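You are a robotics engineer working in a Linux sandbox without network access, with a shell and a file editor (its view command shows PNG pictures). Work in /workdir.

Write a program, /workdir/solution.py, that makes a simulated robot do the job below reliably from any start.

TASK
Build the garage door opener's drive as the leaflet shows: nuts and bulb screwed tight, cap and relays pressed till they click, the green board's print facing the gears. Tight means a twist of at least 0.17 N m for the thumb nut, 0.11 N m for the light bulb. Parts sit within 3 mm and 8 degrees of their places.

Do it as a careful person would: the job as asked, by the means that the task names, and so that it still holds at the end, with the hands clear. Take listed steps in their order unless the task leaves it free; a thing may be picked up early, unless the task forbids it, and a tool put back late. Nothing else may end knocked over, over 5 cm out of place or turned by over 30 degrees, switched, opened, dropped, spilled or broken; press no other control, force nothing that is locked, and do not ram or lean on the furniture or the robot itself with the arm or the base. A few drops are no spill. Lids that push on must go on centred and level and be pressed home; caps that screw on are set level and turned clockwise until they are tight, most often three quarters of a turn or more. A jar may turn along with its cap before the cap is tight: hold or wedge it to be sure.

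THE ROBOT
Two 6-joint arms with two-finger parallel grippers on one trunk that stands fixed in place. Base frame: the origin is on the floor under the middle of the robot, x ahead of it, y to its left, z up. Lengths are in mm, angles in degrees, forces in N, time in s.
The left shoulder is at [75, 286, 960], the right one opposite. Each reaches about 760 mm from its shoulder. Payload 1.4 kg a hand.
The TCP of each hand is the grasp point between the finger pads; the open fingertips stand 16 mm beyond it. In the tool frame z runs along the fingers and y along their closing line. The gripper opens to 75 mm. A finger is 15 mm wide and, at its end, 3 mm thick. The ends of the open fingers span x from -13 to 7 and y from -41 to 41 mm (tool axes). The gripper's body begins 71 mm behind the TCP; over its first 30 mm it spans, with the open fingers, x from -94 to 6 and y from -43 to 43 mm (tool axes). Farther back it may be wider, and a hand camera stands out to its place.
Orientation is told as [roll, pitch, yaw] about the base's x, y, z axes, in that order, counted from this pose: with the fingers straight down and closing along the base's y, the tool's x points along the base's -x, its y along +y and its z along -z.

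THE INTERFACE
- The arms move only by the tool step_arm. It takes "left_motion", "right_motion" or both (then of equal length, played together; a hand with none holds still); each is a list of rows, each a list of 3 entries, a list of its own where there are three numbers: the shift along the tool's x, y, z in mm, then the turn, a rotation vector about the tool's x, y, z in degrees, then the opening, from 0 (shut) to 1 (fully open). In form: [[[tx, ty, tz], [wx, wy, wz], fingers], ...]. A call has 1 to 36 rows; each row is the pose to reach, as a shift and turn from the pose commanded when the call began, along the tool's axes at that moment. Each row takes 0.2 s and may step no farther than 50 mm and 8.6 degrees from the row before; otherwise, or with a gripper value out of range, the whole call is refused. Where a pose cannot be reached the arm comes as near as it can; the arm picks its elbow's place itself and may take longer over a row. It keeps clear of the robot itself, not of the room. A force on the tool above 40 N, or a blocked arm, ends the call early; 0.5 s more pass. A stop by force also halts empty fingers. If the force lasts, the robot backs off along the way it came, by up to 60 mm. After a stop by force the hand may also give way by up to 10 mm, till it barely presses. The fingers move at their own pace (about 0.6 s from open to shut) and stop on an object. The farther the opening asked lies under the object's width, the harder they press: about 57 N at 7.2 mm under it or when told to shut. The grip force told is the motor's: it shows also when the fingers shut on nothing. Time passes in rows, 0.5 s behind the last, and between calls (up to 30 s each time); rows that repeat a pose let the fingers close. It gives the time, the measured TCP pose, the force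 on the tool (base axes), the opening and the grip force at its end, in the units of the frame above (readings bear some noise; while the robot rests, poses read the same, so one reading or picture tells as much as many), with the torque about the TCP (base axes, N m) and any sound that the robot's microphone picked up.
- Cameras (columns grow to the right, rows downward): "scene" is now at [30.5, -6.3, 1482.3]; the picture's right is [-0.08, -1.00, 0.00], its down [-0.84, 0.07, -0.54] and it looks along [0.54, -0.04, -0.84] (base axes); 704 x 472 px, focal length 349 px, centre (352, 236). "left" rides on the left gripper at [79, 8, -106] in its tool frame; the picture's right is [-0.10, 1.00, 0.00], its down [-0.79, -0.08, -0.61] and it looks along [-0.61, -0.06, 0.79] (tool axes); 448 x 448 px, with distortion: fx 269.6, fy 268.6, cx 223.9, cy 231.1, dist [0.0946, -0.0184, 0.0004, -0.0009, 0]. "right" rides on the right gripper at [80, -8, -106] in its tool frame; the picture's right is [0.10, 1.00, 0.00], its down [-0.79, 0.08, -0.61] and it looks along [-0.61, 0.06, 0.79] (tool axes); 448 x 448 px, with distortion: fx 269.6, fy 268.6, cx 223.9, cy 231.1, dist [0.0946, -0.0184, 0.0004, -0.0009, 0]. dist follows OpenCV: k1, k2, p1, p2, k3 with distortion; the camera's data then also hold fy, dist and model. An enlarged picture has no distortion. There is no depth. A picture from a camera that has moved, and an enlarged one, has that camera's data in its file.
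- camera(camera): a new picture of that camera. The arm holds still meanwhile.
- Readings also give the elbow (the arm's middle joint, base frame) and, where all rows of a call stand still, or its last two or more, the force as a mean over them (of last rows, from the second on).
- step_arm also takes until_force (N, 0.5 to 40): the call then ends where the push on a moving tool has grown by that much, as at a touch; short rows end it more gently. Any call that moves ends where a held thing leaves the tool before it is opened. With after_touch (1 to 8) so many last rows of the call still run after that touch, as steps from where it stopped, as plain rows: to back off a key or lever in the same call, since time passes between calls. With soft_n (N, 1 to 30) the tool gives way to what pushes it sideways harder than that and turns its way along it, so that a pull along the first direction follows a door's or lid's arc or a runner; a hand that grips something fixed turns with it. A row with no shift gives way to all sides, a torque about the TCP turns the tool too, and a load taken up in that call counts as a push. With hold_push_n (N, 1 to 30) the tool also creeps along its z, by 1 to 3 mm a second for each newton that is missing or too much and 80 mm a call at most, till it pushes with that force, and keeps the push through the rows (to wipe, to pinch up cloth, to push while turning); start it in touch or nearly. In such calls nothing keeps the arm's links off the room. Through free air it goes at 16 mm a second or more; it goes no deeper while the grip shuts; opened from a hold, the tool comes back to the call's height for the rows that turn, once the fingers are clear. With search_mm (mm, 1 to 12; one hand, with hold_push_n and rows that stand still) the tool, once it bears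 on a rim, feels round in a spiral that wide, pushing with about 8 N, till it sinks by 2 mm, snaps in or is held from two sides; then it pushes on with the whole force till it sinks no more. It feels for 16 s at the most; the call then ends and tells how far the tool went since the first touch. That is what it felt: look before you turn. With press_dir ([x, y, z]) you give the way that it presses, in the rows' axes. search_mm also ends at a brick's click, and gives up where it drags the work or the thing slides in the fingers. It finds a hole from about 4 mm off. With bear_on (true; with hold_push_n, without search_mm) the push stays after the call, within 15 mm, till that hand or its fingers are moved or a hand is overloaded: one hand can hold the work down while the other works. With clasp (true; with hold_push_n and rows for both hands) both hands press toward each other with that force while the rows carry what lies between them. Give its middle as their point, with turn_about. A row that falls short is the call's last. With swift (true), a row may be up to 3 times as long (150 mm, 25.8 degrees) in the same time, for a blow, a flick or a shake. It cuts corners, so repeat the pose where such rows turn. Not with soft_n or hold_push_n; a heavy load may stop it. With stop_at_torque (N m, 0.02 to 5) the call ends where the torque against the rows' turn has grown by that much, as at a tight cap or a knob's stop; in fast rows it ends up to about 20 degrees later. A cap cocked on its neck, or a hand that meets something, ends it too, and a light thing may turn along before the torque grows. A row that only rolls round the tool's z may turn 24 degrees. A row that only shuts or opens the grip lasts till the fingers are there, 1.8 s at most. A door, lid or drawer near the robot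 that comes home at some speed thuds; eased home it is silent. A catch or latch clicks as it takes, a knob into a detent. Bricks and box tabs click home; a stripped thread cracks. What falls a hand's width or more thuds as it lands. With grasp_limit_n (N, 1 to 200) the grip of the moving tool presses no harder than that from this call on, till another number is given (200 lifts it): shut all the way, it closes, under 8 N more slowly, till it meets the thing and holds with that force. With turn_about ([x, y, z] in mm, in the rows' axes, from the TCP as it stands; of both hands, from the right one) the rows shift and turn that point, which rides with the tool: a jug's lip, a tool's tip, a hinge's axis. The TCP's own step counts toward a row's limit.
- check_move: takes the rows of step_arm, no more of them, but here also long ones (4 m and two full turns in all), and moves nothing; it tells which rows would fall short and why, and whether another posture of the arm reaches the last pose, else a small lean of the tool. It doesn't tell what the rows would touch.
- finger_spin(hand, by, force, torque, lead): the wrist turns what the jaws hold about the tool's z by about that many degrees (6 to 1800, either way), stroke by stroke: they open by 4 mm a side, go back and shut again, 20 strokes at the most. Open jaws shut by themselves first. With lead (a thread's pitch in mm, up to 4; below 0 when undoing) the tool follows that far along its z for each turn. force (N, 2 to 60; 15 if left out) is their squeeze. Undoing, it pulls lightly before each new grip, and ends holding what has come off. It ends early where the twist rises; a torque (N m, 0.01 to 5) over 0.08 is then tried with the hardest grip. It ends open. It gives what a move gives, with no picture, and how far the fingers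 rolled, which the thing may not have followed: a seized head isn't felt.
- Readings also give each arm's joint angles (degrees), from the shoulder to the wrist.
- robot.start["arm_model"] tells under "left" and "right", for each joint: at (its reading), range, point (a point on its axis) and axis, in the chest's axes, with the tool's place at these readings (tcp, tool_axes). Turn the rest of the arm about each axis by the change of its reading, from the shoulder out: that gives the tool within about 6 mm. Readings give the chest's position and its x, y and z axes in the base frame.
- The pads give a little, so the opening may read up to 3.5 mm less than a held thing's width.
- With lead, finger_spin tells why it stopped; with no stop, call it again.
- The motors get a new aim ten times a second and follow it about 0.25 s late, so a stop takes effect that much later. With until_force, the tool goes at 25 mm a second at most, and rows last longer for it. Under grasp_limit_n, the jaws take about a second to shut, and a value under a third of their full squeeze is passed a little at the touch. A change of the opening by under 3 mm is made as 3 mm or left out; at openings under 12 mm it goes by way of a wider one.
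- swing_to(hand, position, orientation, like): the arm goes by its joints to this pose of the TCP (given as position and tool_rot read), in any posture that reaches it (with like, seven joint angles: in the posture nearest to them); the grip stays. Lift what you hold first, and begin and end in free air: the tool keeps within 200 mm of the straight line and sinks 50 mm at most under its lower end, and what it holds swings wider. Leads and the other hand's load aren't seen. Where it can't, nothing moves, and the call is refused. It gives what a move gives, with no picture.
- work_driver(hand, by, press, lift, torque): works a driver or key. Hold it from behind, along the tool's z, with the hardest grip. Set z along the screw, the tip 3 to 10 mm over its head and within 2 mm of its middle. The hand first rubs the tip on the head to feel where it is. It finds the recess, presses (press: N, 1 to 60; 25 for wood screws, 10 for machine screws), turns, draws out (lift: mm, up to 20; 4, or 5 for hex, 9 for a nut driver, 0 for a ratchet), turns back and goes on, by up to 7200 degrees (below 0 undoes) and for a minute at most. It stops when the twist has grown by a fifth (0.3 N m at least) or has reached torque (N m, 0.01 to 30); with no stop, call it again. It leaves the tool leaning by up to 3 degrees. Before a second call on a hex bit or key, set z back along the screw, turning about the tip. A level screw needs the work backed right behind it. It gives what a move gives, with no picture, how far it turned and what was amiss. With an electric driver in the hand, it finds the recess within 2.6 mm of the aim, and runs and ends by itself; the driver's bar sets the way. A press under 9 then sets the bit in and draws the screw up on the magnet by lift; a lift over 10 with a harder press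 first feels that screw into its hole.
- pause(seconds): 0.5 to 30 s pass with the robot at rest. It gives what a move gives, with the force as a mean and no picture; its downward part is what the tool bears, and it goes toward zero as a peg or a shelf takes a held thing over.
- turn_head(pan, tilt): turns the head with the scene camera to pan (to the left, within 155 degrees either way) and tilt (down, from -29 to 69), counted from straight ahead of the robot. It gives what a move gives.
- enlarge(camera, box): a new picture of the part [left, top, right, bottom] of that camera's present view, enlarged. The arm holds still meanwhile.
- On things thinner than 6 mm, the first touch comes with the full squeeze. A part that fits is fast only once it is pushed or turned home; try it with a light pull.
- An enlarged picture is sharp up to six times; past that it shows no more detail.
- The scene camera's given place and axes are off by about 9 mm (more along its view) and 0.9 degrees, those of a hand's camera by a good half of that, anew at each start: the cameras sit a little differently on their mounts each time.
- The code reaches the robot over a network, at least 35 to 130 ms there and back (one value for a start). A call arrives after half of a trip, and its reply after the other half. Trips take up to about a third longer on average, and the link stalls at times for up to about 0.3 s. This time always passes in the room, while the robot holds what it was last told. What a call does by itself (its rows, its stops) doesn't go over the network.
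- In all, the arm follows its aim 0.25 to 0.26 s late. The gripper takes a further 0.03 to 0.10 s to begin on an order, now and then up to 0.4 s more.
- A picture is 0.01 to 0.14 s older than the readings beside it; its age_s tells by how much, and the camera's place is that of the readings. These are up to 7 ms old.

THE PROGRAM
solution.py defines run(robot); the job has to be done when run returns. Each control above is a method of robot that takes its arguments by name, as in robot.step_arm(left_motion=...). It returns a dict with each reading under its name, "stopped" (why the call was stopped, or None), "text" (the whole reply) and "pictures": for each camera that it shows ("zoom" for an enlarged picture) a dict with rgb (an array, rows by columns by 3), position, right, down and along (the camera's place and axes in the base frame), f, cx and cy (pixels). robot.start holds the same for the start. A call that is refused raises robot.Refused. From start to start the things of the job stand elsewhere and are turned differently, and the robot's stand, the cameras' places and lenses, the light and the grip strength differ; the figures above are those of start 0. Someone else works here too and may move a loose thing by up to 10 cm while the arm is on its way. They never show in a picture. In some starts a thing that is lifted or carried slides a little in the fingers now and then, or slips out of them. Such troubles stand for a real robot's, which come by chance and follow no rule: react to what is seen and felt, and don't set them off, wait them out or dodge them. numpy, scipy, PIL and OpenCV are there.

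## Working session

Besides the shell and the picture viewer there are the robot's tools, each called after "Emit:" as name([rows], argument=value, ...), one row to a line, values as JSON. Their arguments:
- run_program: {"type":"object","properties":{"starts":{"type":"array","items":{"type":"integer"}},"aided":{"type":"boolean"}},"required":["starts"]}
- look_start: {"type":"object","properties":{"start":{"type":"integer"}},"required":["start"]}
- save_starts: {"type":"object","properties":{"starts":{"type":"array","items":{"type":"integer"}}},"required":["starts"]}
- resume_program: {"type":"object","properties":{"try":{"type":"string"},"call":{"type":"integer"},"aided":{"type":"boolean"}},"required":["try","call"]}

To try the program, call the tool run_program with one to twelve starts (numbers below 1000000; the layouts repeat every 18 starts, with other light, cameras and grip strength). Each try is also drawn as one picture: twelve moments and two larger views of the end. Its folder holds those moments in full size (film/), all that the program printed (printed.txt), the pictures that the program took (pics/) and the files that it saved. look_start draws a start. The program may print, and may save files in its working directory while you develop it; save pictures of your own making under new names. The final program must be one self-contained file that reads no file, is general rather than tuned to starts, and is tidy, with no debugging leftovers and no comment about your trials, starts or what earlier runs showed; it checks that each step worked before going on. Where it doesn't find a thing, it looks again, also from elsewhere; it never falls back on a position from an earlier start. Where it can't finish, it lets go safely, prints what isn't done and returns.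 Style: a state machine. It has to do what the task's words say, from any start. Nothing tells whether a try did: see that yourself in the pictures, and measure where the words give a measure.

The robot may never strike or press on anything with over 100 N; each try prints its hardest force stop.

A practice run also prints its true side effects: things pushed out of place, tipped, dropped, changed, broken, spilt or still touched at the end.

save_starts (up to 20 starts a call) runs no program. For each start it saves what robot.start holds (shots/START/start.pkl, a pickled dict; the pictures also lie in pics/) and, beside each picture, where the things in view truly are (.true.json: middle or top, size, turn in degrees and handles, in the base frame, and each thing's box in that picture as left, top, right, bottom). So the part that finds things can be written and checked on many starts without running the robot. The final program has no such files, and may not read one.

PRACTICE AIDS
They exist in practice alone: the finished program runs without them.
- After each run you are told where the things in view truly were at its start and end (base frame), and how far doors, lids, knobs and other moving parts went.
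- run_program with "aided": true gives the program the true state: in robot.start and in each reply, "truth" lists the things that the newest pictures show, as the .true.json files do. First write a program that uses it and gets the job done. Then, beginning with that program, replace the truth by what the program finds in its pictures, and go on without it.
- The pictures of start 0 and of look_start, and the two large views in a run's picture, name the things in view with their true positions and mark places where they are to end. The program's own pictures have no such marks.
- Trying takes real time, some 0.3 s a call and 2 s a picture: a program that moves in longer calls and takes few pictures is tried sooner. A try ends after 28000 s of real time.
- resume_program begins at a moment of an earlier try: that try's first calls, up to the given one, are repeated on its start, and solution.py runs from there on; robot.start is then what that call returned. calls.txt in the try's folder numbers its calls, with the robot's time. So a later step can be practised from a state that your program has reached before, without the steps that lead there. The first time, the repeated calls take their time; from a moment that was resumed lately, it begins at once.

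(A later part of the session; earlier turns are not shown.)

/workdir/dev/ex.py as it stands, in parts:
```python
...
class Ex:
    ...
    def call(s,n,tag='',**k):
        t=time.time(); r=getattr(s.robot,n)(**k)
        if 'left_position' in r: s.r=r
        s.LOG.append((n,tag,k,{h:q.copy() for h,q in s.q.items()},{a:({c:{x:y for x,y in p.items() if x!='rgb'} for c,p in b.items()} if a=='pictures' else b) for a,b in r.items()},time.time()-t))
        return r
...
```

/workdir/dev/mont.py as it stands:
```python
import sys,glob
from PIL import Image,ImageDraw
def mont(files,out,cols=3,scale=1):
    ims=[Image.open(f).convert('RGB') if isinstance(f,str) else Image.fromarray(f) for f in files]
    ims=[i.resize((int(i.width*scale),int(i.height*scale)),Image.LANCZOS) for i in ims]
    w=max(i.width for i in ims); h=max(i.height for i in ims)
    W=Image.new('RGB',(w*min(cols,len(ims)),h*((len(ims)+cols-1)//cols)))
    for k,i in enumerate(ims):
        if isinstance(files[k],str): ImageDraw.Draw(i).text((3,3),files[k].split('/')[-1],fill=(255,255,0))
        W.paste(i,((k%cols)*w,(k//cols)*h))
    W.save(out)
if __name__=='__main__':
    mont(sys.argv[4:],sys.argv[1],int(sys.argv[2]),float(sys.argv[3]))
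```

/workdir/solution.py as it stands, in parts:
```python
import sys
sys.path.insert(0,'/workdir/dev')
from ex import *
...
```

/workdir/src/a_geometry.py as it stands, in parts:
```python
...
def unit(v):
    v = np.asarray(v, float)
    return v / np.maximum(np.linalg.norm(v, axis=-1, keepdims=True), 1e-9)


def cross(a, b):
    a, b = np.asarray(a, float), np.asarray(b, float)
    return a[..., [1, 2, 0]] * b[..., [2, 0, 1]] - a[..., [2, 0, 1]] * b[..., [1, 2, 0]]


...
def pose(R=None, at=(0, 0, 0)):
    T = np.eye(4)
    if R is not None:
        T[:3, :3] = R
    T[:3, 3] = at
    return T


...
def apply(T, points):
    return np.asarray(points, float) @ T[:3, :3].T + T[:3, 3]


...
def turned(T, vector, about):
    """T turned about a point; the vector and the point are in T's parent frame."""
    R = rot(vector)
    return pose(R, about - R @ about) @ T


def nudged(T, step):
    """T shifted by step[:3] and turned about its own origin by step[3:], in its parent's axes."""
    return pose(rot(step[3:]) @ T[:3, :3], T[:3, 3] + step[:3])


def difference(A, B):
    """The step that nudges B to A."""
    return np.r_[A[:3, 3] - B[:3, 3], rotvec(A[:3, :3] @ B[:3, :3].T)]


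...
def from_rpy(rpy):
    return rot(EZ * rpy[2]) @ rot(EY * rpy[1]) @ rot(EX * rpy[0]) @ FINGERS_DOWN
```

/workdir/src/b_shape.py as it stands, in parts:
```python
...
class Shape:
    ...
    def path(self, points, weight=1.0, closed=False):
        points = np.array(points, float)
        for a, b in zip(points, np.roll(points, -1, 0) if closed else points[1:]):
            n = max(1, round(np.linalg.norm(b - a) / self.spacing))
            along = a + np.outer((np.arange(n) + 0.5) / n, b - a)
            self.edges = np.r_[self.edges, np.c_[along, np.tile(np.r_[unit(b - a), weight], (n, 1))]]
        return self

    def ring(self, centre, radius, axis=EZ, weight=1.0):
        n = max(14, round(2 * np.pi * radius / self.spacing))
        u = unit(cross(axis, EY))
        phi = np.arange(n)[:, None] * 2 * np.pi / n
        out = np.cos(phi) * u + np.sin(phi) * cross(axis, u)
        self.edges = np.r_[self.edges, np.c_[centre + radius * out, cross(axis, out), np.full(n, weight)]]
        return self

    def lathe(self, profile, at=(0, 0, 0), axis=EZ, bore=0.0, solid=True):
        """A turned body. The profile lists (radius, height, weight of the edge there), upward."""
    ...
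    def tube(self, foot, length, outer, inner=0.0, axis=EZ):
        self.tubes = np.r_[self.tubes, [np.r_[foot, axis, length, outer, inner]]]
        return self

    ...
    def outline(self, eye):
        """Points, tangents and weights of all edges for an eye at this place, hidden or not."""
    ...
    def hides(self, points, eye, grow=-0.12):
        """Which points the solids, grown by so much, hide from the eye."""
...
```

View /tmp/a.png

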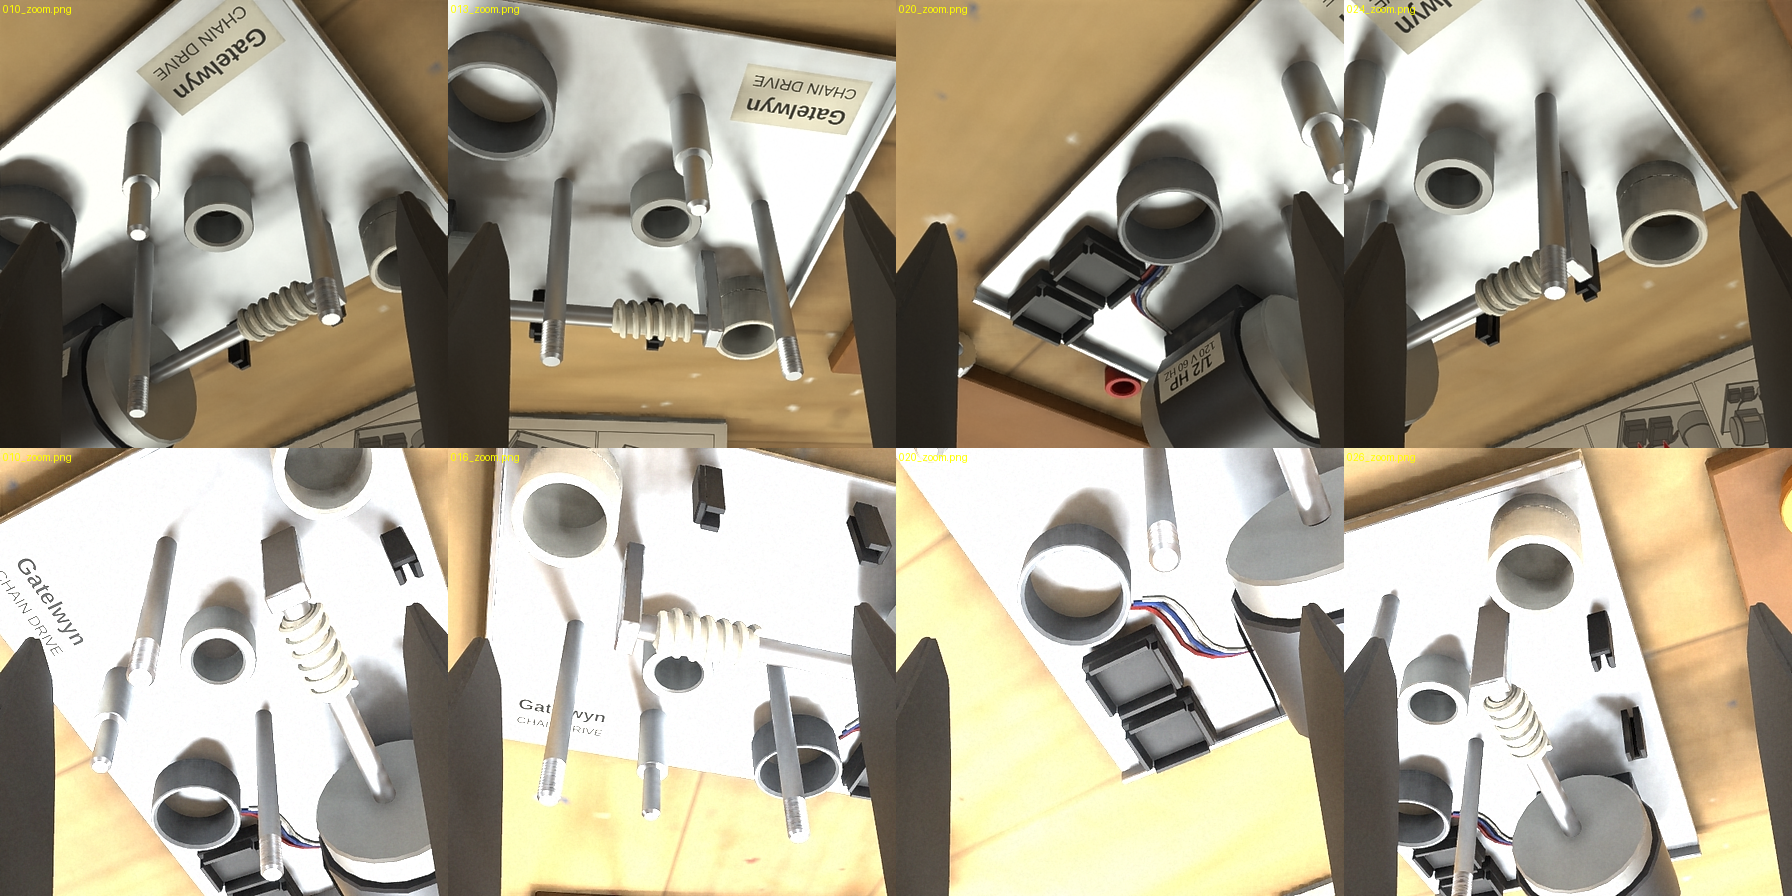

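```bash
cd /workdir; cat > src/c_vision.py <<'EOF'
# ---------------------------------------------------------------------------------------------
# Vision: shapes are matched to the edges in pictures
# ---------------------------------------------------------------------------------------------
CHANNELS = np.array([[0.33, 0.34, 0.33], [0.7, -0.7, 0], [0.3, 0.3, -0.6]], np.float32)


class View:
    """A picture without distortion, the camera's pose T, and what may stand in the way."""

    def __init__(self, picture):
        self.rgb = np.asarray(picture['rgb'])
        self.f, self.centre = picture['f'], np.array([picture['cx'], picture['cy']]) - 0.5
        along = unit(picture['along'])
        right = unit(cross(picture['down'], along))
        self.T = pose(np.c_[right, cross(along, right), along], picture['position'])
        self.soft = cv2.GaussianBlur(cv2.transform(self.rgb.astype(np.float32), CHANNELS), (0, 0), 0.7)
        self.free = np.ones(self.rgb.shape[:2], np.uint8)
        self.fields = {}

    def project(self, points):
        local = (points - self.T[:3, 3]) @ self.T[:3, :3]
        return local[..., :2] / np.maximum(local[..., 2:], 1) * self.f + self.centre

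    def ray(self, uv):
        uv = (np.asarray(uv, float) - self.centre) / self.f
        return unit(np.concatenate([uv, np.ones_like(uv[..., :1])], -1) @ self.T[:3, :3].T)

    def on_level(self, uv, z):
        ray = self.ray(uv)
        return self.T[:3, 3] + ray * ((z - self.T[2, 3]) / np.minimum(ray[..., 2:], -0.05))

    def shows(self, uv, border=3):
        inside = np.all((uv > border) & (uv < np.array(self.free.shape[::-1]) - 1 - border), 1)
        inside[inside] = self.free[uv[inside, 1].astype(int), uv[inside, 0].astype(int)] > 0
        return inside

    def edge_field(self, blur):
        """Edge directions as doubled angles, so that parallel edges add up and crossing ones cancel."""
        if blur not in self.fields:
            gx, gy = (cv2.Sobel(self.soft, cv2.CV_32F, *order, scale=1 / 8) for order in ((1, 0), (0, 1)))
            xx, yy, xy = (gx * gx).sum(2), (gy * gy).sum(2), (gx * gy).sum(2)
            faint = (0.035 * (self.soft[..., 0] + 40)) ** 2
            field = np.dstack([xx - yy, 2 * xy]) * (self.free / (xx + yy + faint))[..., None]
            self.fields[blur] = cv2.GaussianBlur(field, (0, 0), blur) * np.float32(np.sqrt(1 + blur ** 2 / 1.5))
        return self.fields[blur]

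    def edges_across(self, uv, normal, reach):
        """The offsets and strengths of the four best edges along each normal."""
        steps = np.arange(-reach - 2, reach + 3, dtype=np.float32)
        strip = 0
        for side in (-1.3, 0, 1.3):
            x = uv[:, :1] + steps * normal[:, :1] + side * normal[:, 1:]
            y = uv[:, 1:] + steps * normal[:, 1:] - side * normal[:, :1]
            strip = strip + cv2.remap(self.soft, x.astype(np.float32), y.astype(np.float32), cv2.INTER_LINEAR,
                                      borderMode=cv2.BORDER_REPLICATE) / 3
        slope = np.sqrt(np.sum((strip[:, 2:] - strip[:, :-2]) ** 2, 2)) / 2
        before, here, after = slope[:, :-2], slope[:, 1:-1], slope[:, 2:]
        offset = steps[2:-2] + 0.5 * (after - before) / np.maximum(2 * here - before - after, 1e-6)
        faint = 0.03 * (strip[:, 2:-2, 0] + 40)
        strength = np.where((here > before) & (here >= after), here ** 2 / (here ** 2 + faint ** 2), 0)
        best = np.argsort(-strength * (1 + here / 500), 1)[:, :4]
        return np.clip(np.take_along_axis(offset, best, 1), -99, 99), np.take_along_axis(strength, best, 1)


def seen_edges(shape, X, view, others=(), most=900):
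    """Which samples of the shape's outline the view shows, with their pixels, normals and weights."""
    eye = apply(inv(X), view.T[:3, 3])
    rows = shape.outline(eye)
    points = apply(X, rows[:, :3])
    uv = view.project(points)
    keep = np.flatnonzero(view.shows(uv) & (rows[:, 6] > 0) & ((points - view.T[:3, 3]) @ view.T[:3, 2] > 20))
    if len(keep) > 2 * most:
        keep = keep[(np.arange(2 * most) * 0.6180339 % 1 * len(keep)).astype(int)]
    keep = keep[~shape.hides(rows[keep, :3], eye)]
    for other, T in others:
        back = inv(T)
        keep = keep[~other.hides(apply(back, points[keep]), apply(back, view.T[:3, 3]), 0.3)]
    tangent = unit(view.project(points[keep] + 0.1 * rows[keep, 3:6] @ X[:3, :3].T) - uv[keep])
    return keep, uv[keep], tangent[:, ::-1] * (1, -1), rows[keep, 6]


def best_shift(view, uv, normal, weight, reach, blur=2.0):
    """The shift in pixels that lays these edge samples best on the picture's edges, and its score."""
    if len(uv) < 10:
        return np.zeros(2), 0.0
    low = np.floor(uv.min(0)).astype(int)
    at = np.rint(uv).astype(int) - low
    stencil = np.zeros((at[:, 1].max() + 1, at[:, 0].max() + 1, 2), np.float32)
    np.add.at(stencil, (at[:, 1], at[:, 0]), weight[:, None] * np.c_[
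        normal[:, 0] ** 2 - normal[:, 1] ** 2, 2 * normal[:, 0] * normal[:, 1]])
    field = cv2.copyMakeBorder(view.edge_field(blur), *[reach] * 4, cv2.BORDER_CONSTANT)
    field = field[low[1]:low[1] + stencil.shape[0] + 2 * reach, low[0]:low[0] + stencil.shape[1] + 2 * reach]
    scores = cv2.matchTemplate(field, stencil, cv2.TM_CCORR) / weight.sum()
    _, score, _, where = cv2.minMaxLoc(scores)
    return np.array(where, float) - reach, score


def spread(shift, turn):
    """The information matrix of a pose known to so many mm and degrees."""
    return np.diag(1 / np.r_[np.broadcast_to(shift, 3), np.broadcast_to(turn, 3)] ** 2)


class Match:
    """A fitted pose X, the share of the outline that was found, and the fit's information matrix."""

    def __init__(self, X, score=0.0, count=0, information=np.zeros((6, 6))):
        self.X, self.score, self.count, self.information = X, score, count, information


def pick_edges(offsets, strengths, moved, width):
    """Each sample's miss to its likeliest edge, and how far that edge is to be trusted."""
    miss = offsets - moved[:, None]
    likely = strengths * np.exp(-0.5 * (miss / width) ** 2)
    best = np.argmax(likely, 1)[:, None]
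    return np.take_along_axis(miss, best, 1)[:, 0], np.take_along_axis(likely, best, 1)[:, 0]


def fit(shape, X, views, prior, stiffness, reaches=(10, 5, 3), others=()):
    """Refines the pose X of a shape in one or more views, held toward a prior pose."""
    match = Match(X)
    for reach in reaches:
        slopes, offsets, strengths, weights = [], [], [], []
        for view in views:
            keep, uv, normal, weight = seen_edges(shape, X, view, others)
            if len(keep) < 6:
                continue
            points = apply(X, shape.outline(apply(inv(X), view.T[:3, 3]))[keep, :3])
            local = (points - view.T[:3, 3]) @ view.T[:3, :3]
            pull = np.c_[normal, -np.sum(normal * local[:, :2], 1) / local[:, 2]] * (view.f / local[:, 2:])
            pull = pull @ view.T[:3, :3].T
            slopes.append(np.c_[pull, cross(points - X[:3, 3], pull) * DEG])
            found = view.edges_across(uv, normal, reach)
            offsets.append(found[0]), strengths.append(found[1]), weights.append(weight)
        if not slopes:
            return match
        J, offsets, strengths, weights = map(np.concatenate, (slopes, offsets, strengths, weights))
        share = min(1.0, 60 * len(slopes) / weights.sum())
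        step, back = np.zeros(6), difference(prior, X)
        for width in np.array([0.6, 0.5, 0.4, 0.3, 0.25, 0.25]) * reach:
            miss, trust = pick_edges(offsets, strengths, J @ step, width)
            w = trust * weights * share / (0.6 * width) ** 2
            information = J.T @ (J * w[:, None])
            step += np.linalg.solve(information + stiffness, J.T @ (w * miss) + stiffness @ (back - step))
        X = nudged(X, step)
        trust = pick_edges(offsets, strengths, J @ step, 1.2)[1]
        match = Match(X, trust @ weights / weights.sum(), weights.sum(), information)
    return match


def find(shape, X, view, stiffness, reach, others=()):
    """Like fit, for a shape that may lie up to reach pixels from where X shows it."""
    _, uv, normal, weight = seen_edges(shape, X, view, others)
    if len(uv) < 10:
        return Match(X)
    middle = uv.mean(0)
    shift, _ = best_shift(view, uv, normal, weight, int(reach))
    X = turned(X, arc(view.ray(middle), view.ray(middle + shift)), view.T[:3, 3])
    return fit(shape, X, [view], X, stiffness, (12, 8, 5, 3), others)
EOF
cat > dev/load.py <<'EOF'
import numpy as np,cv2,json,glob,pickle,sys,os,time
from PIL import Image,ImageDraw
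sys.path.insert(0,'/workdir/dev')
from mont import mont
np.set_printoptions(precision=2,suppress=True,linewidth=200)
for _f in sorted(glob.glob('/workdir/src/[a-y]_*.py')): exec(compile(open(_f).read(),_f,'exec'))
def loadpic(f):
    d=json.load(open(f[:-4]+'.json')); d['rgb']=np.array(Image.open(f).convert('RGB')); return d
def draw(view,items,scale=2,text='',im=None):
    im=cv2.resize(view.rgb,None,fx=scale,fy=scale,interpolation=cv2.INTER_CUBIC)
    for k,(sh,X) in enumerate(items):
        _,uv,n,w=seen_edges(sh,X,view,[it for j,it in enumerate(items) if j!=k],most=5000)
        for u in uv: cv2.circle(im,tuple(np.rint(((u+.5)*scale-.5)*8).astype(int)),5,[(255,0,255),(0,255,0),(0,200,255)][min(k,1) if k<2 else 1+k%2],-1,cv2.LINE_AA,3)
    cv2.putText(im,text,(3,14),0,.5,(255,255,0),1,cv2.LINE_AA)
    return im
EOF
cat > dev/bundle.py <<'EOF'
from load import *
def bundle(make,par,obs,free,rounds,prior_sd=3.,stiff=None,verbose=True):
    """obs: list of [view,X]; make(par)->Shape with (nearly) fixed topology"""
    par0=dict(par); stiff=spread(30,10) if stiff is None else stiff
    for reach in rounds:
        sh=make(par); shs=[]
        for k in free:
            for e in (.01,-.01,.003):
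                s2=make({**par,k:par[k]+e})
                if s2.edges.shape==sh.edges.shape and s2.flanks.shape==sh.flanks.shape: break
            else: raise Exception(k)
            shs.append((s2,e))
        n=len(free); H=np.eye(n)/prior_sd**2; g=np.array([par0[k]-par[k] for k in free])/prior_sd**2; sc=[]
        for o in obs:
            view,X=o[:2]; others=o[2] if len(o)>2 else ()
            m=fit(sh,X,[view],X,stiff,(reach,reach),others); X=o[1]=m.X; sc.append(m.score)
            keep,uv,nr,w=seen_edges(sh,X,view,others,most=2500); eye=apply(inv(X),view.T[:3,3])
            if len(keep)<20: continue
            P=sh.outline(eye)[keep,:3]
            Jx=np.stack([np.sum((view.project(apply(nudged(X,np.eye(6)[i]*.01),P))-uv)*nr,1)/.01 for i in range(6)],1)
            Jp=np.stack([np.sum((view.project(apply(X,s2.outline(eye)[keep,:3]))-uv)*nr,1)/e for s2,e in shs],1)
            off,st=view.edges_across(uv,nr,reach); miss,tr=pick_edges(off,st,np.zeros(len(uv)),reach*.35); w=w*tr*.3
            A=Jx.T@(Jx*w[:,None])+stiff; B=Jx.T@(Jp*w[:,None]); Ai=np.linalg.inv(A)
            H+=Jp.T@(Jp*w[:,None])-B.T@Ai@B; g+=Jp.T@(w*miss)-B.T@Ai@(Jx.T@(w*miss))
        d=np.linalg.solve(H,g); sd=np.sqrt(np.diag(np.linalg.inv(H)))
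        for k,x in zip(free,d): par[k]+=x
        if verbose: print('reach',reach,'score',np.mean(sc).round(3),'min',np.min(sc).round(2),'step',np.abs(d).max().round(2),flush=True)
    print(', '.join(f'{k}={par[k]:.2f}'+(f'(?{s:.1f})' if s>.15 else '') for k,s in zip(free,sd)))
    return sc
EOF
cat > dev/chas.py <<'EOF'
from bundle import *
from types import SimpleNamespace as NS
par=dict(zf=5,lip=12,lipw=2,bx=-45,by=-5,br=14,bi=9.5,bz=22,s1x=-89,s1y=-5,s2x=-1,s2y=-5,sr=4,sz=97,sc=1,tx=-45,ty=-51,tr=7,tz=38,pr=4,pz=62,
 cx=26,cy=-52,cr=20.5,ci=17.5,cz=24,kx=-99,ky=60,kr=17,ki=13.5,kz=35,lx0=-114,lx1=-64,ly0=-75,ly1=-49,
 wy=31,wz=48,wr=4.5,px0=-75,px1=-69,py0=25,py1=39,pzz=55,mx0=24,mx1=39,mx2=97,mx3=111,mr=35,mr2=37,fx0=45,fx1=96,fy0=10,fy1=52,
 r1x=72.5,r2x=106.5,ry=-52,rw=13.5,rh=16.5,rz=19,rzi=13,riw=10.5,rih=13.5,g1x=-55,g2x=5,gy=70,gw=3,gh=5,gz=32,W=125,H=85)
def make(p):
    p=NS(**p); s=Shape(2.5)
    s.box((-p.W,-p.H,0),(p.W,p.H,p.zf),0)
    for sg in(-1,1):
        s.path([(-p.W+3,sg*p.H,p.zf),(p.W-3,sg*p.H,p.zf)],.5)
        s.box((min(sg*p.W,sg*(p.W-p.lipw)),-p.H,0),(max(sg*p.W,sg*(p.W-p.lipw)),p.H,p.lip),0)
        s.path([(sg*p.W,-p.H,p.lip),(sg*p.W,p.H,p.lip)],.4)
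    s.path([(p.lx0,p.ly0,p.zf+.2),(p.lx1,p.ly0,p.zf+.2),(p.lx1,p.ly1,p.zf+.2),(p.lx0,p.ly1,p.zf+.2)],.7,True)
    s.spacing=1.5
    for x,y,r,i,z in((p.bx,p.by,p.br,p.bi,p.bz),(p.cx,p.cy,p.cr,p.ci,p.cz),(p.kx,p.ky,p.kr,p.ki,p.kz)):
        s.lathe([(r,p.zf,1),(r,z,1)],(x,y,0),bore=i).ring(np.array((x,y,z)),i)
    for x,y in((p.s1x,p.s1y),(p.s2x,p.s2y)): s.lathe([(p.sr,p.zf,1),(p.sr,p.sz-1.2,0),(p.sr-p.sc,p.sz,1)],(x,y,0))
    s.lathe([(p.tr,p.zf,1),(p.tr,p.tz,1),(p.pr,p.tz,0),(p.pr,p.pz-1.2,0),(p.pr-p.sc,p.pz,1)],(p.tx,p.ty,0))
    s.box((p.px0,p.py0,p.zf),(p.px1,p.py1,p.pzz),.7)
    s.lathe([(p.wr,-24,0),(p.wr,p.mx0,0)],(0,p.wy,p.wz),EX).tube((-64,p.wy,p.wz),38,9.5,0,EX)
    s.spacing=2.5
    s.lathe([(p.mr,p.mx0,.6),(p.mr,p.mx1,0),(p.mr2,p.mx1,.6),(p.mr2,p.mx2,.6),(p.mr,p.mx2,0),(p.mr,p.mx3,.6)],(0,p.wy,p.wz),EX)
    s.box((p.fx0,p.fy0,p.zf),(p.fx1,p.fy1,20),.4)
    s.spacing=1.5
    for x in(p.r1x,p.r2x):
        s.box((x-p.rw,p.ry-p.rh,p.zf),(x+p.rw,p.ry+p.rh,p.rzi),.7)
        for sg in(-1,1):
            s.box((x+sg*(p.rw+p.riw)/2-(p.rw-p.riw)/2,p.ry-p.rih,p.rzi-2),(x+sg*(p.rw+p.riw)/2+(p.rw-p.riw)/2,p.ry+p.rih,p.rz),0)
            s.box((x-p.riw,p.ry+sg*(p.rh+p.rih)/2-(p.rh-p.rih)/2,p.rzi-2),(x+p.riw,p.ry+sg*(p.rh+p.rih)/2+(p.rh-p.rih)/2,p.rz),0)
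            s.path([(x+sg*p.rw,p.ry-p.rih,p.rz),(x+sg*p.rw,p.ry+p.rih,p.rz)]).path([(x-p.riw,p.ry+sg*p.rh,p.rz),(x+p.riw,p.ry+sg*p.rh,p.rz)])
    for x in(p.g1x,p.g2x): s.box((x-p.gw,p.gy-p.gh,p.zf),(x+p.gw,p.gy+p.gh,p.gz),.6)
    return s
def fingers(view,h,r):
    T=pose(from_rpy(r[h+'_tool_rot']),r[h+'_position']); g=r[h+'_finger_gap']/2
    m=np.zeros_like(view.free)
    for sg in(-1,1):
        P=[(x,sg*y,z) for x in(-13,8) for y,z in((g-2,17),(g+5,17))]+[(x,sg*y,-62) for x in(-60,4) for y in(g-2,g+38)]
        cv2.fillConvexPoly(m,cv2.convexHull(np.rint(view.project(apply(T,P))).astype(np.int32)),1)
    P=[(x,y,z) for x in(-100,5) for y in(-80,80) for z in(-55,-75)]
    cv2.fillConvexPoly(m,cv2.convexHull(np.rint(view.project(apply(T,P))).clip(-3000,3000).astype(np.int32)),1)
    view.free=1-cv2.dilate(m,np.ones((15,15)))
if __name__=='__main__':
    obs=[];meta=[]; sh=make(par); print(len(sh.edges),len(sh.flanks),len(sh.tubes),len(sh.boxes))
    for s in(0,2,4,9):
        L=pickle.load(open(f'/workdir/runs/006_start{s}/log.pkl','rb')); F=sorted(glob.glob(f'/workdir/runs/006_start{s}/pics/*zoom.png')); i=0
        ch=json.load(open(f'/workdir/shots/{s}/pics/000_scene.true.json'))['things'][0]; X0=pose(rot(EZ*ch['yaw']),ch['centre'][:2]+[740])
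        for l in L:
            if l[0]=='swing_to': r=l[4]
            if l[0]!='enlarge': continue
            f=F[i]; i+=1
            if l[1]!='chassis': continue
            v=View(loadpic(f)); h=l[2]['camera']
            if h!='scene': fingers(v,h,r)
            t=time.process_time()
            if h!='scene' and v.f>400: m=fit(sh,X,[v],X,spread(10,3),(8,5,3))
            else: m=find(sh,X0,v,spread(15,4),50); m=fit(sh,m.X,[v],m.X,spread(15,4),(8,5,3))
            X=m.X; obs.append([v,X]); meta.append((s,h,f,X0,r)); print(s,h,f[-12:-9],round(m.score,2),int(m.count),difference(X,X0),round(time.process_time()-t,2))
    pickle.dump(([o[1] for o in obs],meta),open('/tmp/ch0.pkl','wb'))
    mont([draw(obs[i][0],[(sh,obs[i][1])],1.5) for i in (0,2,4,27,29,72)],'/tmp/a.png',3,.8)
EOF
python3 dev/chas.py | awk 'NR<30 || NR%2==0'
```

```text
2566 546 15 17
0 scene 005 0.57 1058 [-1.11  4.92 -4.95  0.34  0.16  0.28] 0.11
0 left 009 0.75 1101 [-5.08  5.34 -0.1   3.    1.57 -0.93] 0.06
0 left 010 0.68 1064 [-4.7   4.46 -1.29  2.52  1.   -0.94] 0.02
0 left 012 0.7 1025 [-1.81  2.36  2.7   2.1   2.33 -1.58] 0.07
0 left 013 0.62 1060 [-3.99  1.67  5.36  1.94  3.   -1.86] 0.02
0 left 016 0.66 1025 [-7.01  5.76 -0.12  2.35  0.69 -1.2 ] 0.08
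0 left 017 0.52 1032 [-7.14  5.91  0.34  2.62  0.84 -1.23] 0.02
0 left 019 0.68 968 [-0.33  3.42  4.31  2.64  1.23 -1.46] 0.07
0 left 020 0.58 655 [-0.79  4.18  6.06  3.16  1.03 -1.04] 0.02
0 left 022 0.75 994 [ 0.34  0.06  4.13  2.15  1.94 -1.75] 0.07
0 left 023 0.63 993 [ 0.17 -0.43  3.96  1.81  2.42 -1.82] 0.02
0 left 025 0.72 1019 [-5.67  3.14 -0.04  2.88  1.51 -0.92] 0.08
0 left 026 0.65 832 [-5.24  2.93 -1.11  2.6   1.03 -0.88] 0.01
0 right 044 0.61 1016 [ 1.33 -2.01  2.87  1.77  1.93 -5.38] 0.07
0 right 045 0.53 1027 [-2.24 -3.67  2.81  1.3   2.69 -5.18] 0.02
0 right 048 0.68 1057 [-6.07 -1.52 -2.69  3.14  0.7  -5.17] 0.08
0 right 049 0.61 1179 [-8.27 -1.26 -2.06  3.46  1.91 -5.34] 0.02
0 right 051 0.56 882 [ 4.82  2.57  3.84  1.67  2.18 -4.88] 0.07
0 right 052 0.47 871 [ 5.16  1.97  4.43  1.61  2.02 -4.71] 0.01
0 right 054 0.65 1139 [ 3.64 -9.71 -0.92  2.05  0.75 -5.39] 0.07
0 right 055 0.56 993 [  2.51 -10.95   0.82   1.61   1.37  -5.32] 0.01
0 right 057 0.67 893 [-3.17 -7.38 -2.78  2.45  0.51 -4.95] 0.07
0 right 058 0.61 825 [-4.33 -7.31 -2.29  2.6   1.62 -4.96] 0.01
0 right 061 0.35 919 [ 4.55 -3.13  1.3  -0.91 -0.87 -1.61] 0.08
0 right 062 0.3 695 [ 9.49  1.19 -5.06 -0.88 -0.97 -2.35] 0.01
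2 scene 005 0.65 1085 [ 7.83  4.43 -1.31  0.28  0.08 -0.41] 0.1
2 left 009 0.68 954 [ 6.95 -9.43  9.18 -2.11 -0.9   1.12] 0.06
2 left 010 0.55 939 [  5.78 -10.56   9.6   -2.33  -0.9    1.1 ] 0.02
2 left 012 0.71 1034 [ 5.32 -9.64  7.72 -2.5  -0.71  0.62] 0.07
2 left 016 0.72 933 [  3.98 -13.4   11.77  -2.54  -0.96   0.75] 0.07
2 left 019 0.7 971 [ 2.14 -9.98  5.67 -2.75 -0.32  1.06] 0.07
2 left 023 0.74 1082 [  4.17 -14.37  10.73  -2.78  -1.06   0.25] 0.07
2 right 044 0.67 1037 [-2.87 11.32 22.04  1.81 -2.83 -1.07] 0.08
2 right 048 0.49 1096 [  6.3   25.56  17.13  -1.04 -12.08  -1.06] 0.07
2 right 051 0.6 957 [ 3.83  5.37 20.51  1.84 -2.9  -0.63] 0.07
2 right 054 0.65 871 [-24.93   1.19  -0.55   0.23   0.84  -0.82] 0.07
2 right 057 0.55 977 [ 0.68 19.61 14.49 -0.4   2.36 -0.84] 0.08
2 right 061 0.61 927 [17.49 24.95 40.52  4.33 -6.81 -0.56] 0.08
4 scene 005 0.63 1069 [-5.13 -8.54  5.63 -0.52  0.76  0.11] 0.12
4 left 010 0.64 1028 [ 1.41  1.81  3.76  0.08 -0.71  1.49] 0.03
4 left 013 0.59 1071 [-0.3  -1.62  2.8   0.22 -0.44  0.66] 0.02
4 left 017 0.56 1043 [ 3.35  1.09  4.61 -0.25 -0.57  1.02] 0.02
4 left 020 0.61 645 [-1.29  3.57  9.62  1.36 -0.51  2.11] 0.01
4 left 023 0.64 910 [-2.17 -3.39  5.71 -1.13  0.61  0.3 ] 0.02
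4 left 026 0.6 730 [ 2.47 -1.32  4.25 -0.37 -1.05  1.61] 0.02
4 left 030 0.5 804 [ 4.7  -1.    3.4  -0.37 -0.59  1.8 ] 0.01
4 right 050 0.34 1100 [11.08 22.45 25.96  2.57 -5.79  1.12] 0.02
4 right 054 0.56 730 [ 8.62  6.05  4.61 -0.44 -3.67  1.41] 0.02
4 right 058 0.38 853 [-3.31  7.46  8.68  0.45 -2.35  0.33] 0.02
4 right 061 0.57 578 [ 0.83 19.87 12.21  0.84 -3.39  1.19] 0.01
4 right 064 0.47 708 [19.38 25.87 31.62  2.22 -6.15  0.86] 0.01
9 left 009 0.49 1145 [ 0.59  8.87  4.21 -0.3  -2.17  4.99] 0.07
9 left 012 0.32 1060 [-0.74  1.49  6.43 -0.32 -2.29  5.09] 0.06
9 left 015 0.5 1087 [ 6.95 12.25  1.96 -1.1  -0.92  5.12] 0.08
9 left 019 0.53 1106 [-4.34 -2.13  2.96 -0.34 -1.04  4.85] 0.1
9 left 022 0.35 1065 [-0.35 -3.94 -7.95  0.53 -1.25  2.13] 0.08
9 left 025 0.49 907 [ 8.96 10.18  0.76 -0.12 -1.21  4.88] 0.07
9 left 028 0.55 1030 [11.19 14.71 -1.07 -0.48 -0.76  5.17] 0.08
9 right 046 0.65 1051 [ 2.06 -9.08  7.89 -1.03 -0.09  0.1 ] 0.08
9 right 050 0.66 954 [-3.78 -2.72 11.43 -0.77 -0.43  0.68] 0.07
9 right 053 0.64 1064 [ 4.28 -7.42  5.18 -0.76 -0.03  0.12] 0.08
9 right 056 0.69 1005 [-4.04 -6.66  7.69 -0.65 -0.01  0.51] 0.09
9 right 060 0.66 1034 [ 4.72 -9.88  9.92 -0.78 -0.29  0.04] 0.08
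```

View /tmp/a.png

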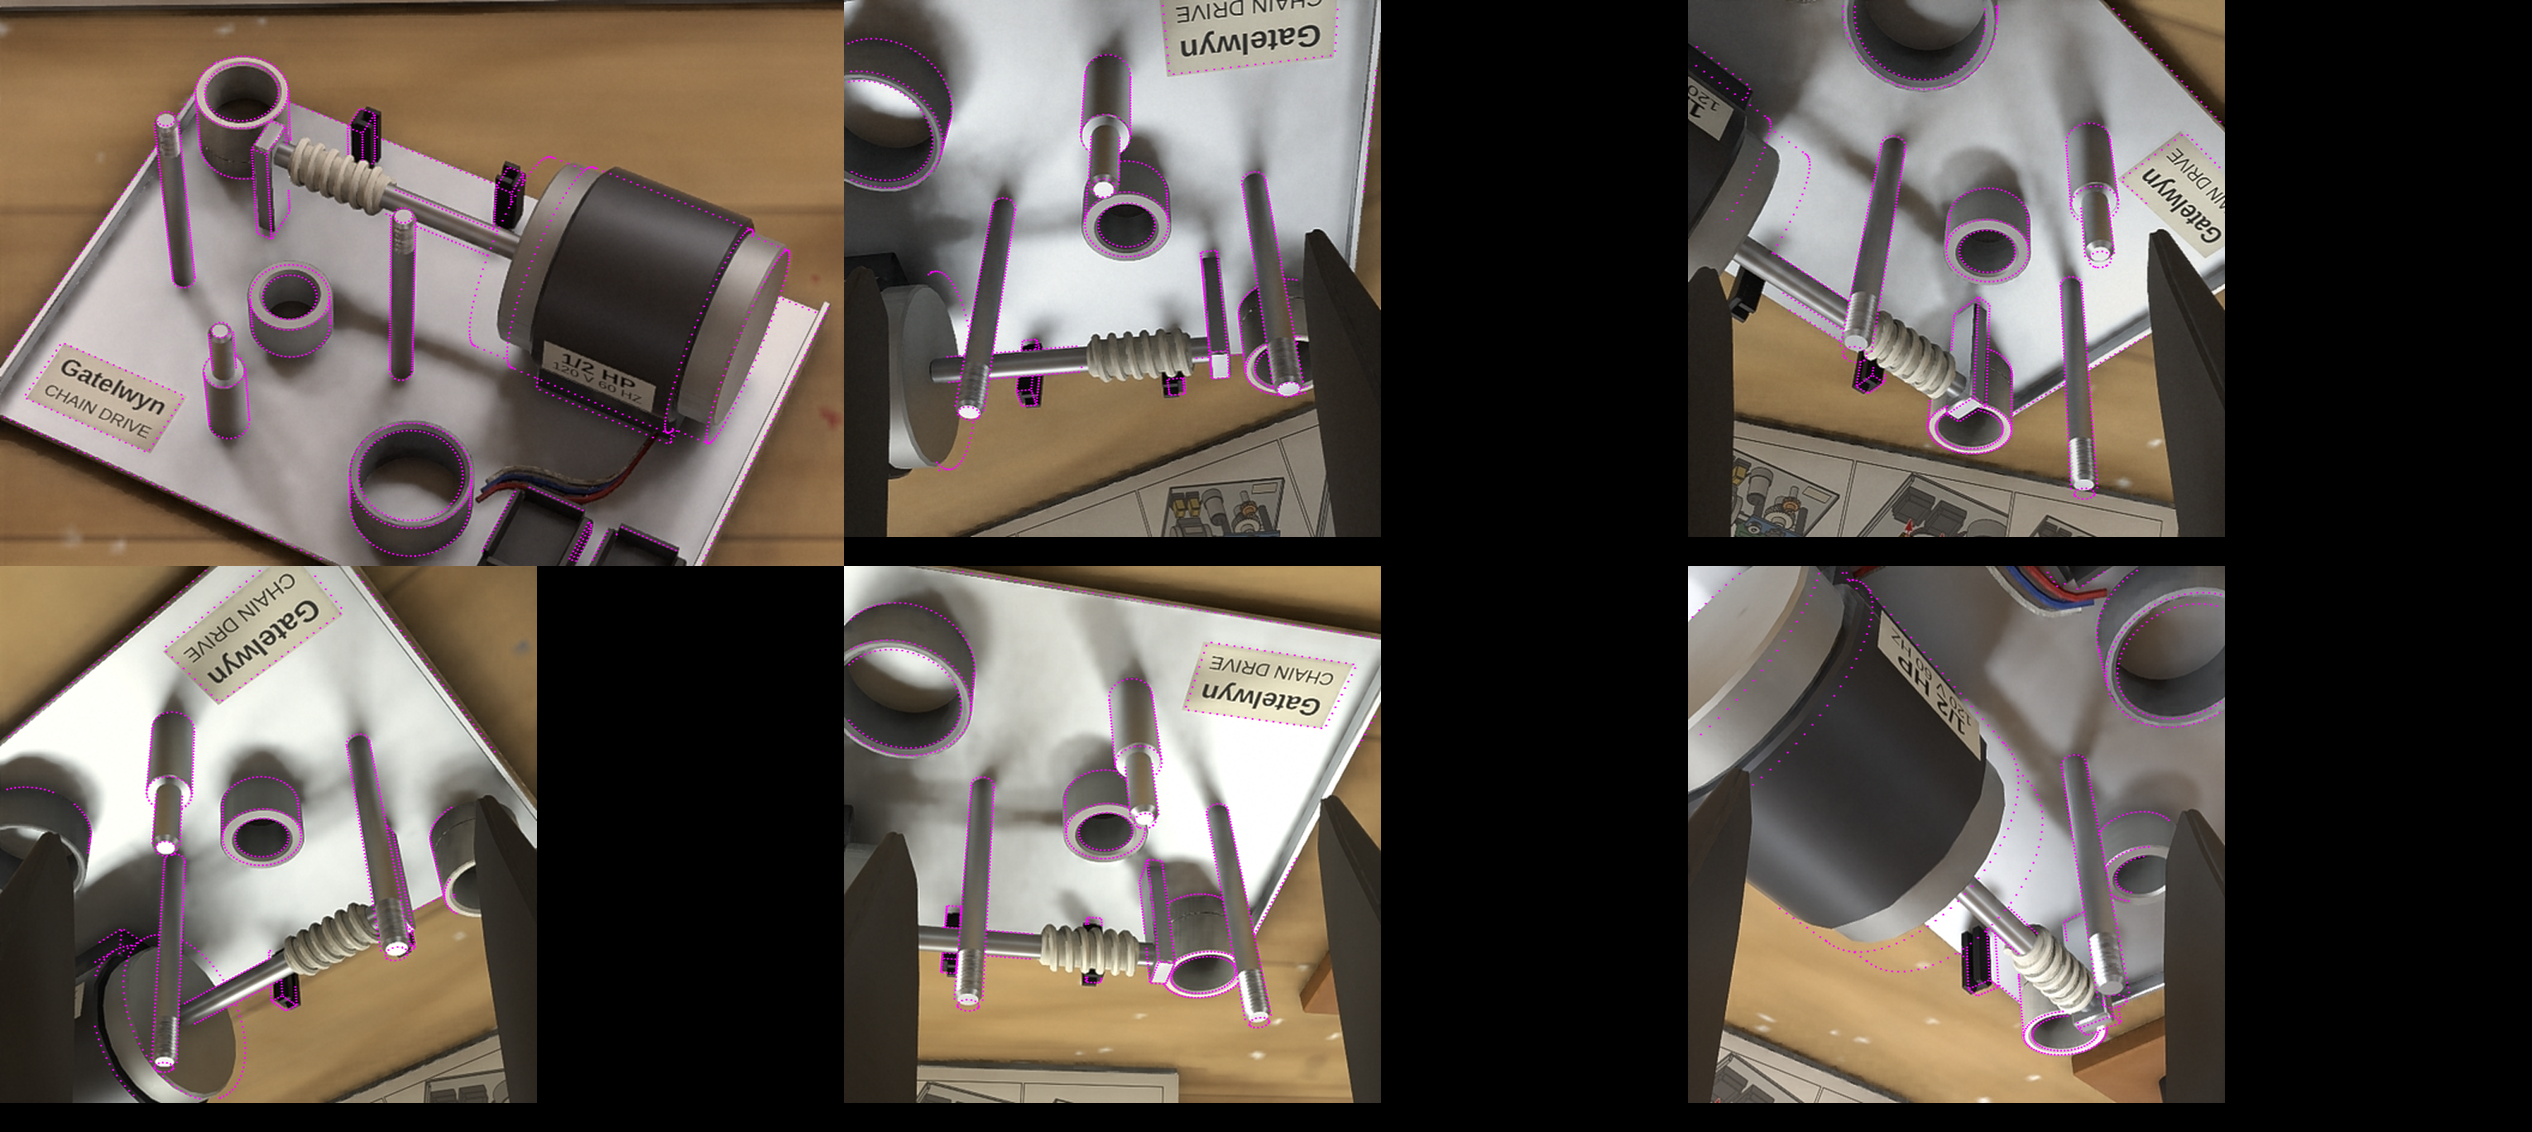

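```bash
cd /workdir; cat > /tmp/t.py <<'EOF'
sys_=__import__('sys'); sys_.path.insert(0,'/workdir/dev')
from chas import *
Xs,meta=pickle.load(open('/tmp/ch0.pkl','rb'))
par.update(mx0=31,mx1=42,mx2=99,mx3=110,mr=33,mr2=36.5,wy=31,wz=47,wr=5)
obs=[];M=[]
sh=make(par)
for X,m in zip(Xs,meta):
    v=View(loadpic(m[2]))
    if m[1]!='scene': fingers(v,m[1],m[4])
    if fit(sh,X,[v],X,spread(10,3),(4,3)).score>.48: obs.append([v,X]); M.append(m)
print(len(obs))
free=[k for k in par if k not in('W','H','sz','lipw','riw','rih')]
sc=bundle(make,par,obs,free,(10,10,8,6,5,4,3,3,3,3))
print(np.round(sc,2))
pickle.dump((par,[o[1] for o in obs],M),open('/tmp/ch1.pkl','wb'))
sh=make(par)
idx=[i for i,m in enumerate(M) if m[2][-12:-9] in ('020','026') and m[0] in(0,2,9)]
mont([draw(obs[i][0],[(sh,obs[i][1])],2) for i in idx],'/tmp/a.png',3,.75)
EOF
time python3 /tmp/t.py
```

```text
84
reach 10 score 0.607 min 0.47 step 1.3
reach 10 score 0.672 min 0.51 step 1.11
reach 8 score 0.707 min 0.54 step 0.74
reach 6 score 0.724 min 0.55 step 0.41
reach 5 score 0.732 min 0.55 step 0.25
reach 4 score 0.736 min 0.55 step 0.16
reach 3 score 0.738 min 0.55 step 0.12
reach 3 score 0.739 min 0.55 step 0.11
reach 3 score 0.74 min 0.55 step 0.09
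reach 3 score 0.74 min 0.55 step 0.08
zf=6.83, lip=13.62, bx=-44.96, by=-4.77, br=14.86, bi=9.96, bz=24.19, s1x=-89.24, s1y=-4.74, s2x=-0.95, s2y=-4.96, sr=3.91, sc=1.03, tx=-45.13, ty=-51.77, tr=6.91, tz=39.46, pr=3.84, pz=63.88, cx=26.11, cy=-52.15, cr=20.82, ci=18.02, cz=25.77, kx=-99.07, ky=60.54, kr=16.98, ki=13.41, kz=35.15, lx0=-113.44, lx1=-63.22, ly0=-74.98, ly1=-48.88, wy=34.92, wz=46.28, wr=4.43, px0=-75.86, px1=-69.28, py0=27.93, py1=40.95, pzz=54.63, mx0=30.70, mx1=44.17, mx2=96.63, mx3=110.11, mr=31.90, mr2=35.98, fx0=44.69, fx1=95.99(?0.2), fy0=10.41, fy1=54.17(?0.5), r1x=72.15, r2x=106.15, ry=-52.31, rw=13.66, rh=16.62, rz=21.59, rzi=14.18, g1x=-54.16, g2x=4.32, gy=72.29, gw=4.13, gh=4.07, gz=32.59
[0.76 0.83 0.81 0.8  0.8  0.77 0.74 0.77 0.73 0.82 0.79 0.83 0.81 0.69 0.73 0.74 0.76 0.64 0.62 0.7  0.71 0.74 0.76 0.8  0.77 0.74 0.78 0.78 0.78 0.74 0.77 0.73 0.82 0.79 0.77 0.74 0.55 0.7  0.69
 0.76 0.76 0.74 0.78 0.78 0.81 0.8  0.78 0.76 0.8  0.76 0.77 0.75 0.85 0.79 0.81 0.79 0.78 0.69 0.75 0.79 0.75 0.73 0.79 0.75 0.76 0.69 0.72 0.59 0.68 0.55 0.66 0.6  0.72 0.63 0.58 0.65 0.68 0.74
 0.71 0.69 0.71 0.74 0.74 0.74]
real	0m55.267s
user	1m11.175s
sys	0m0.289s
```

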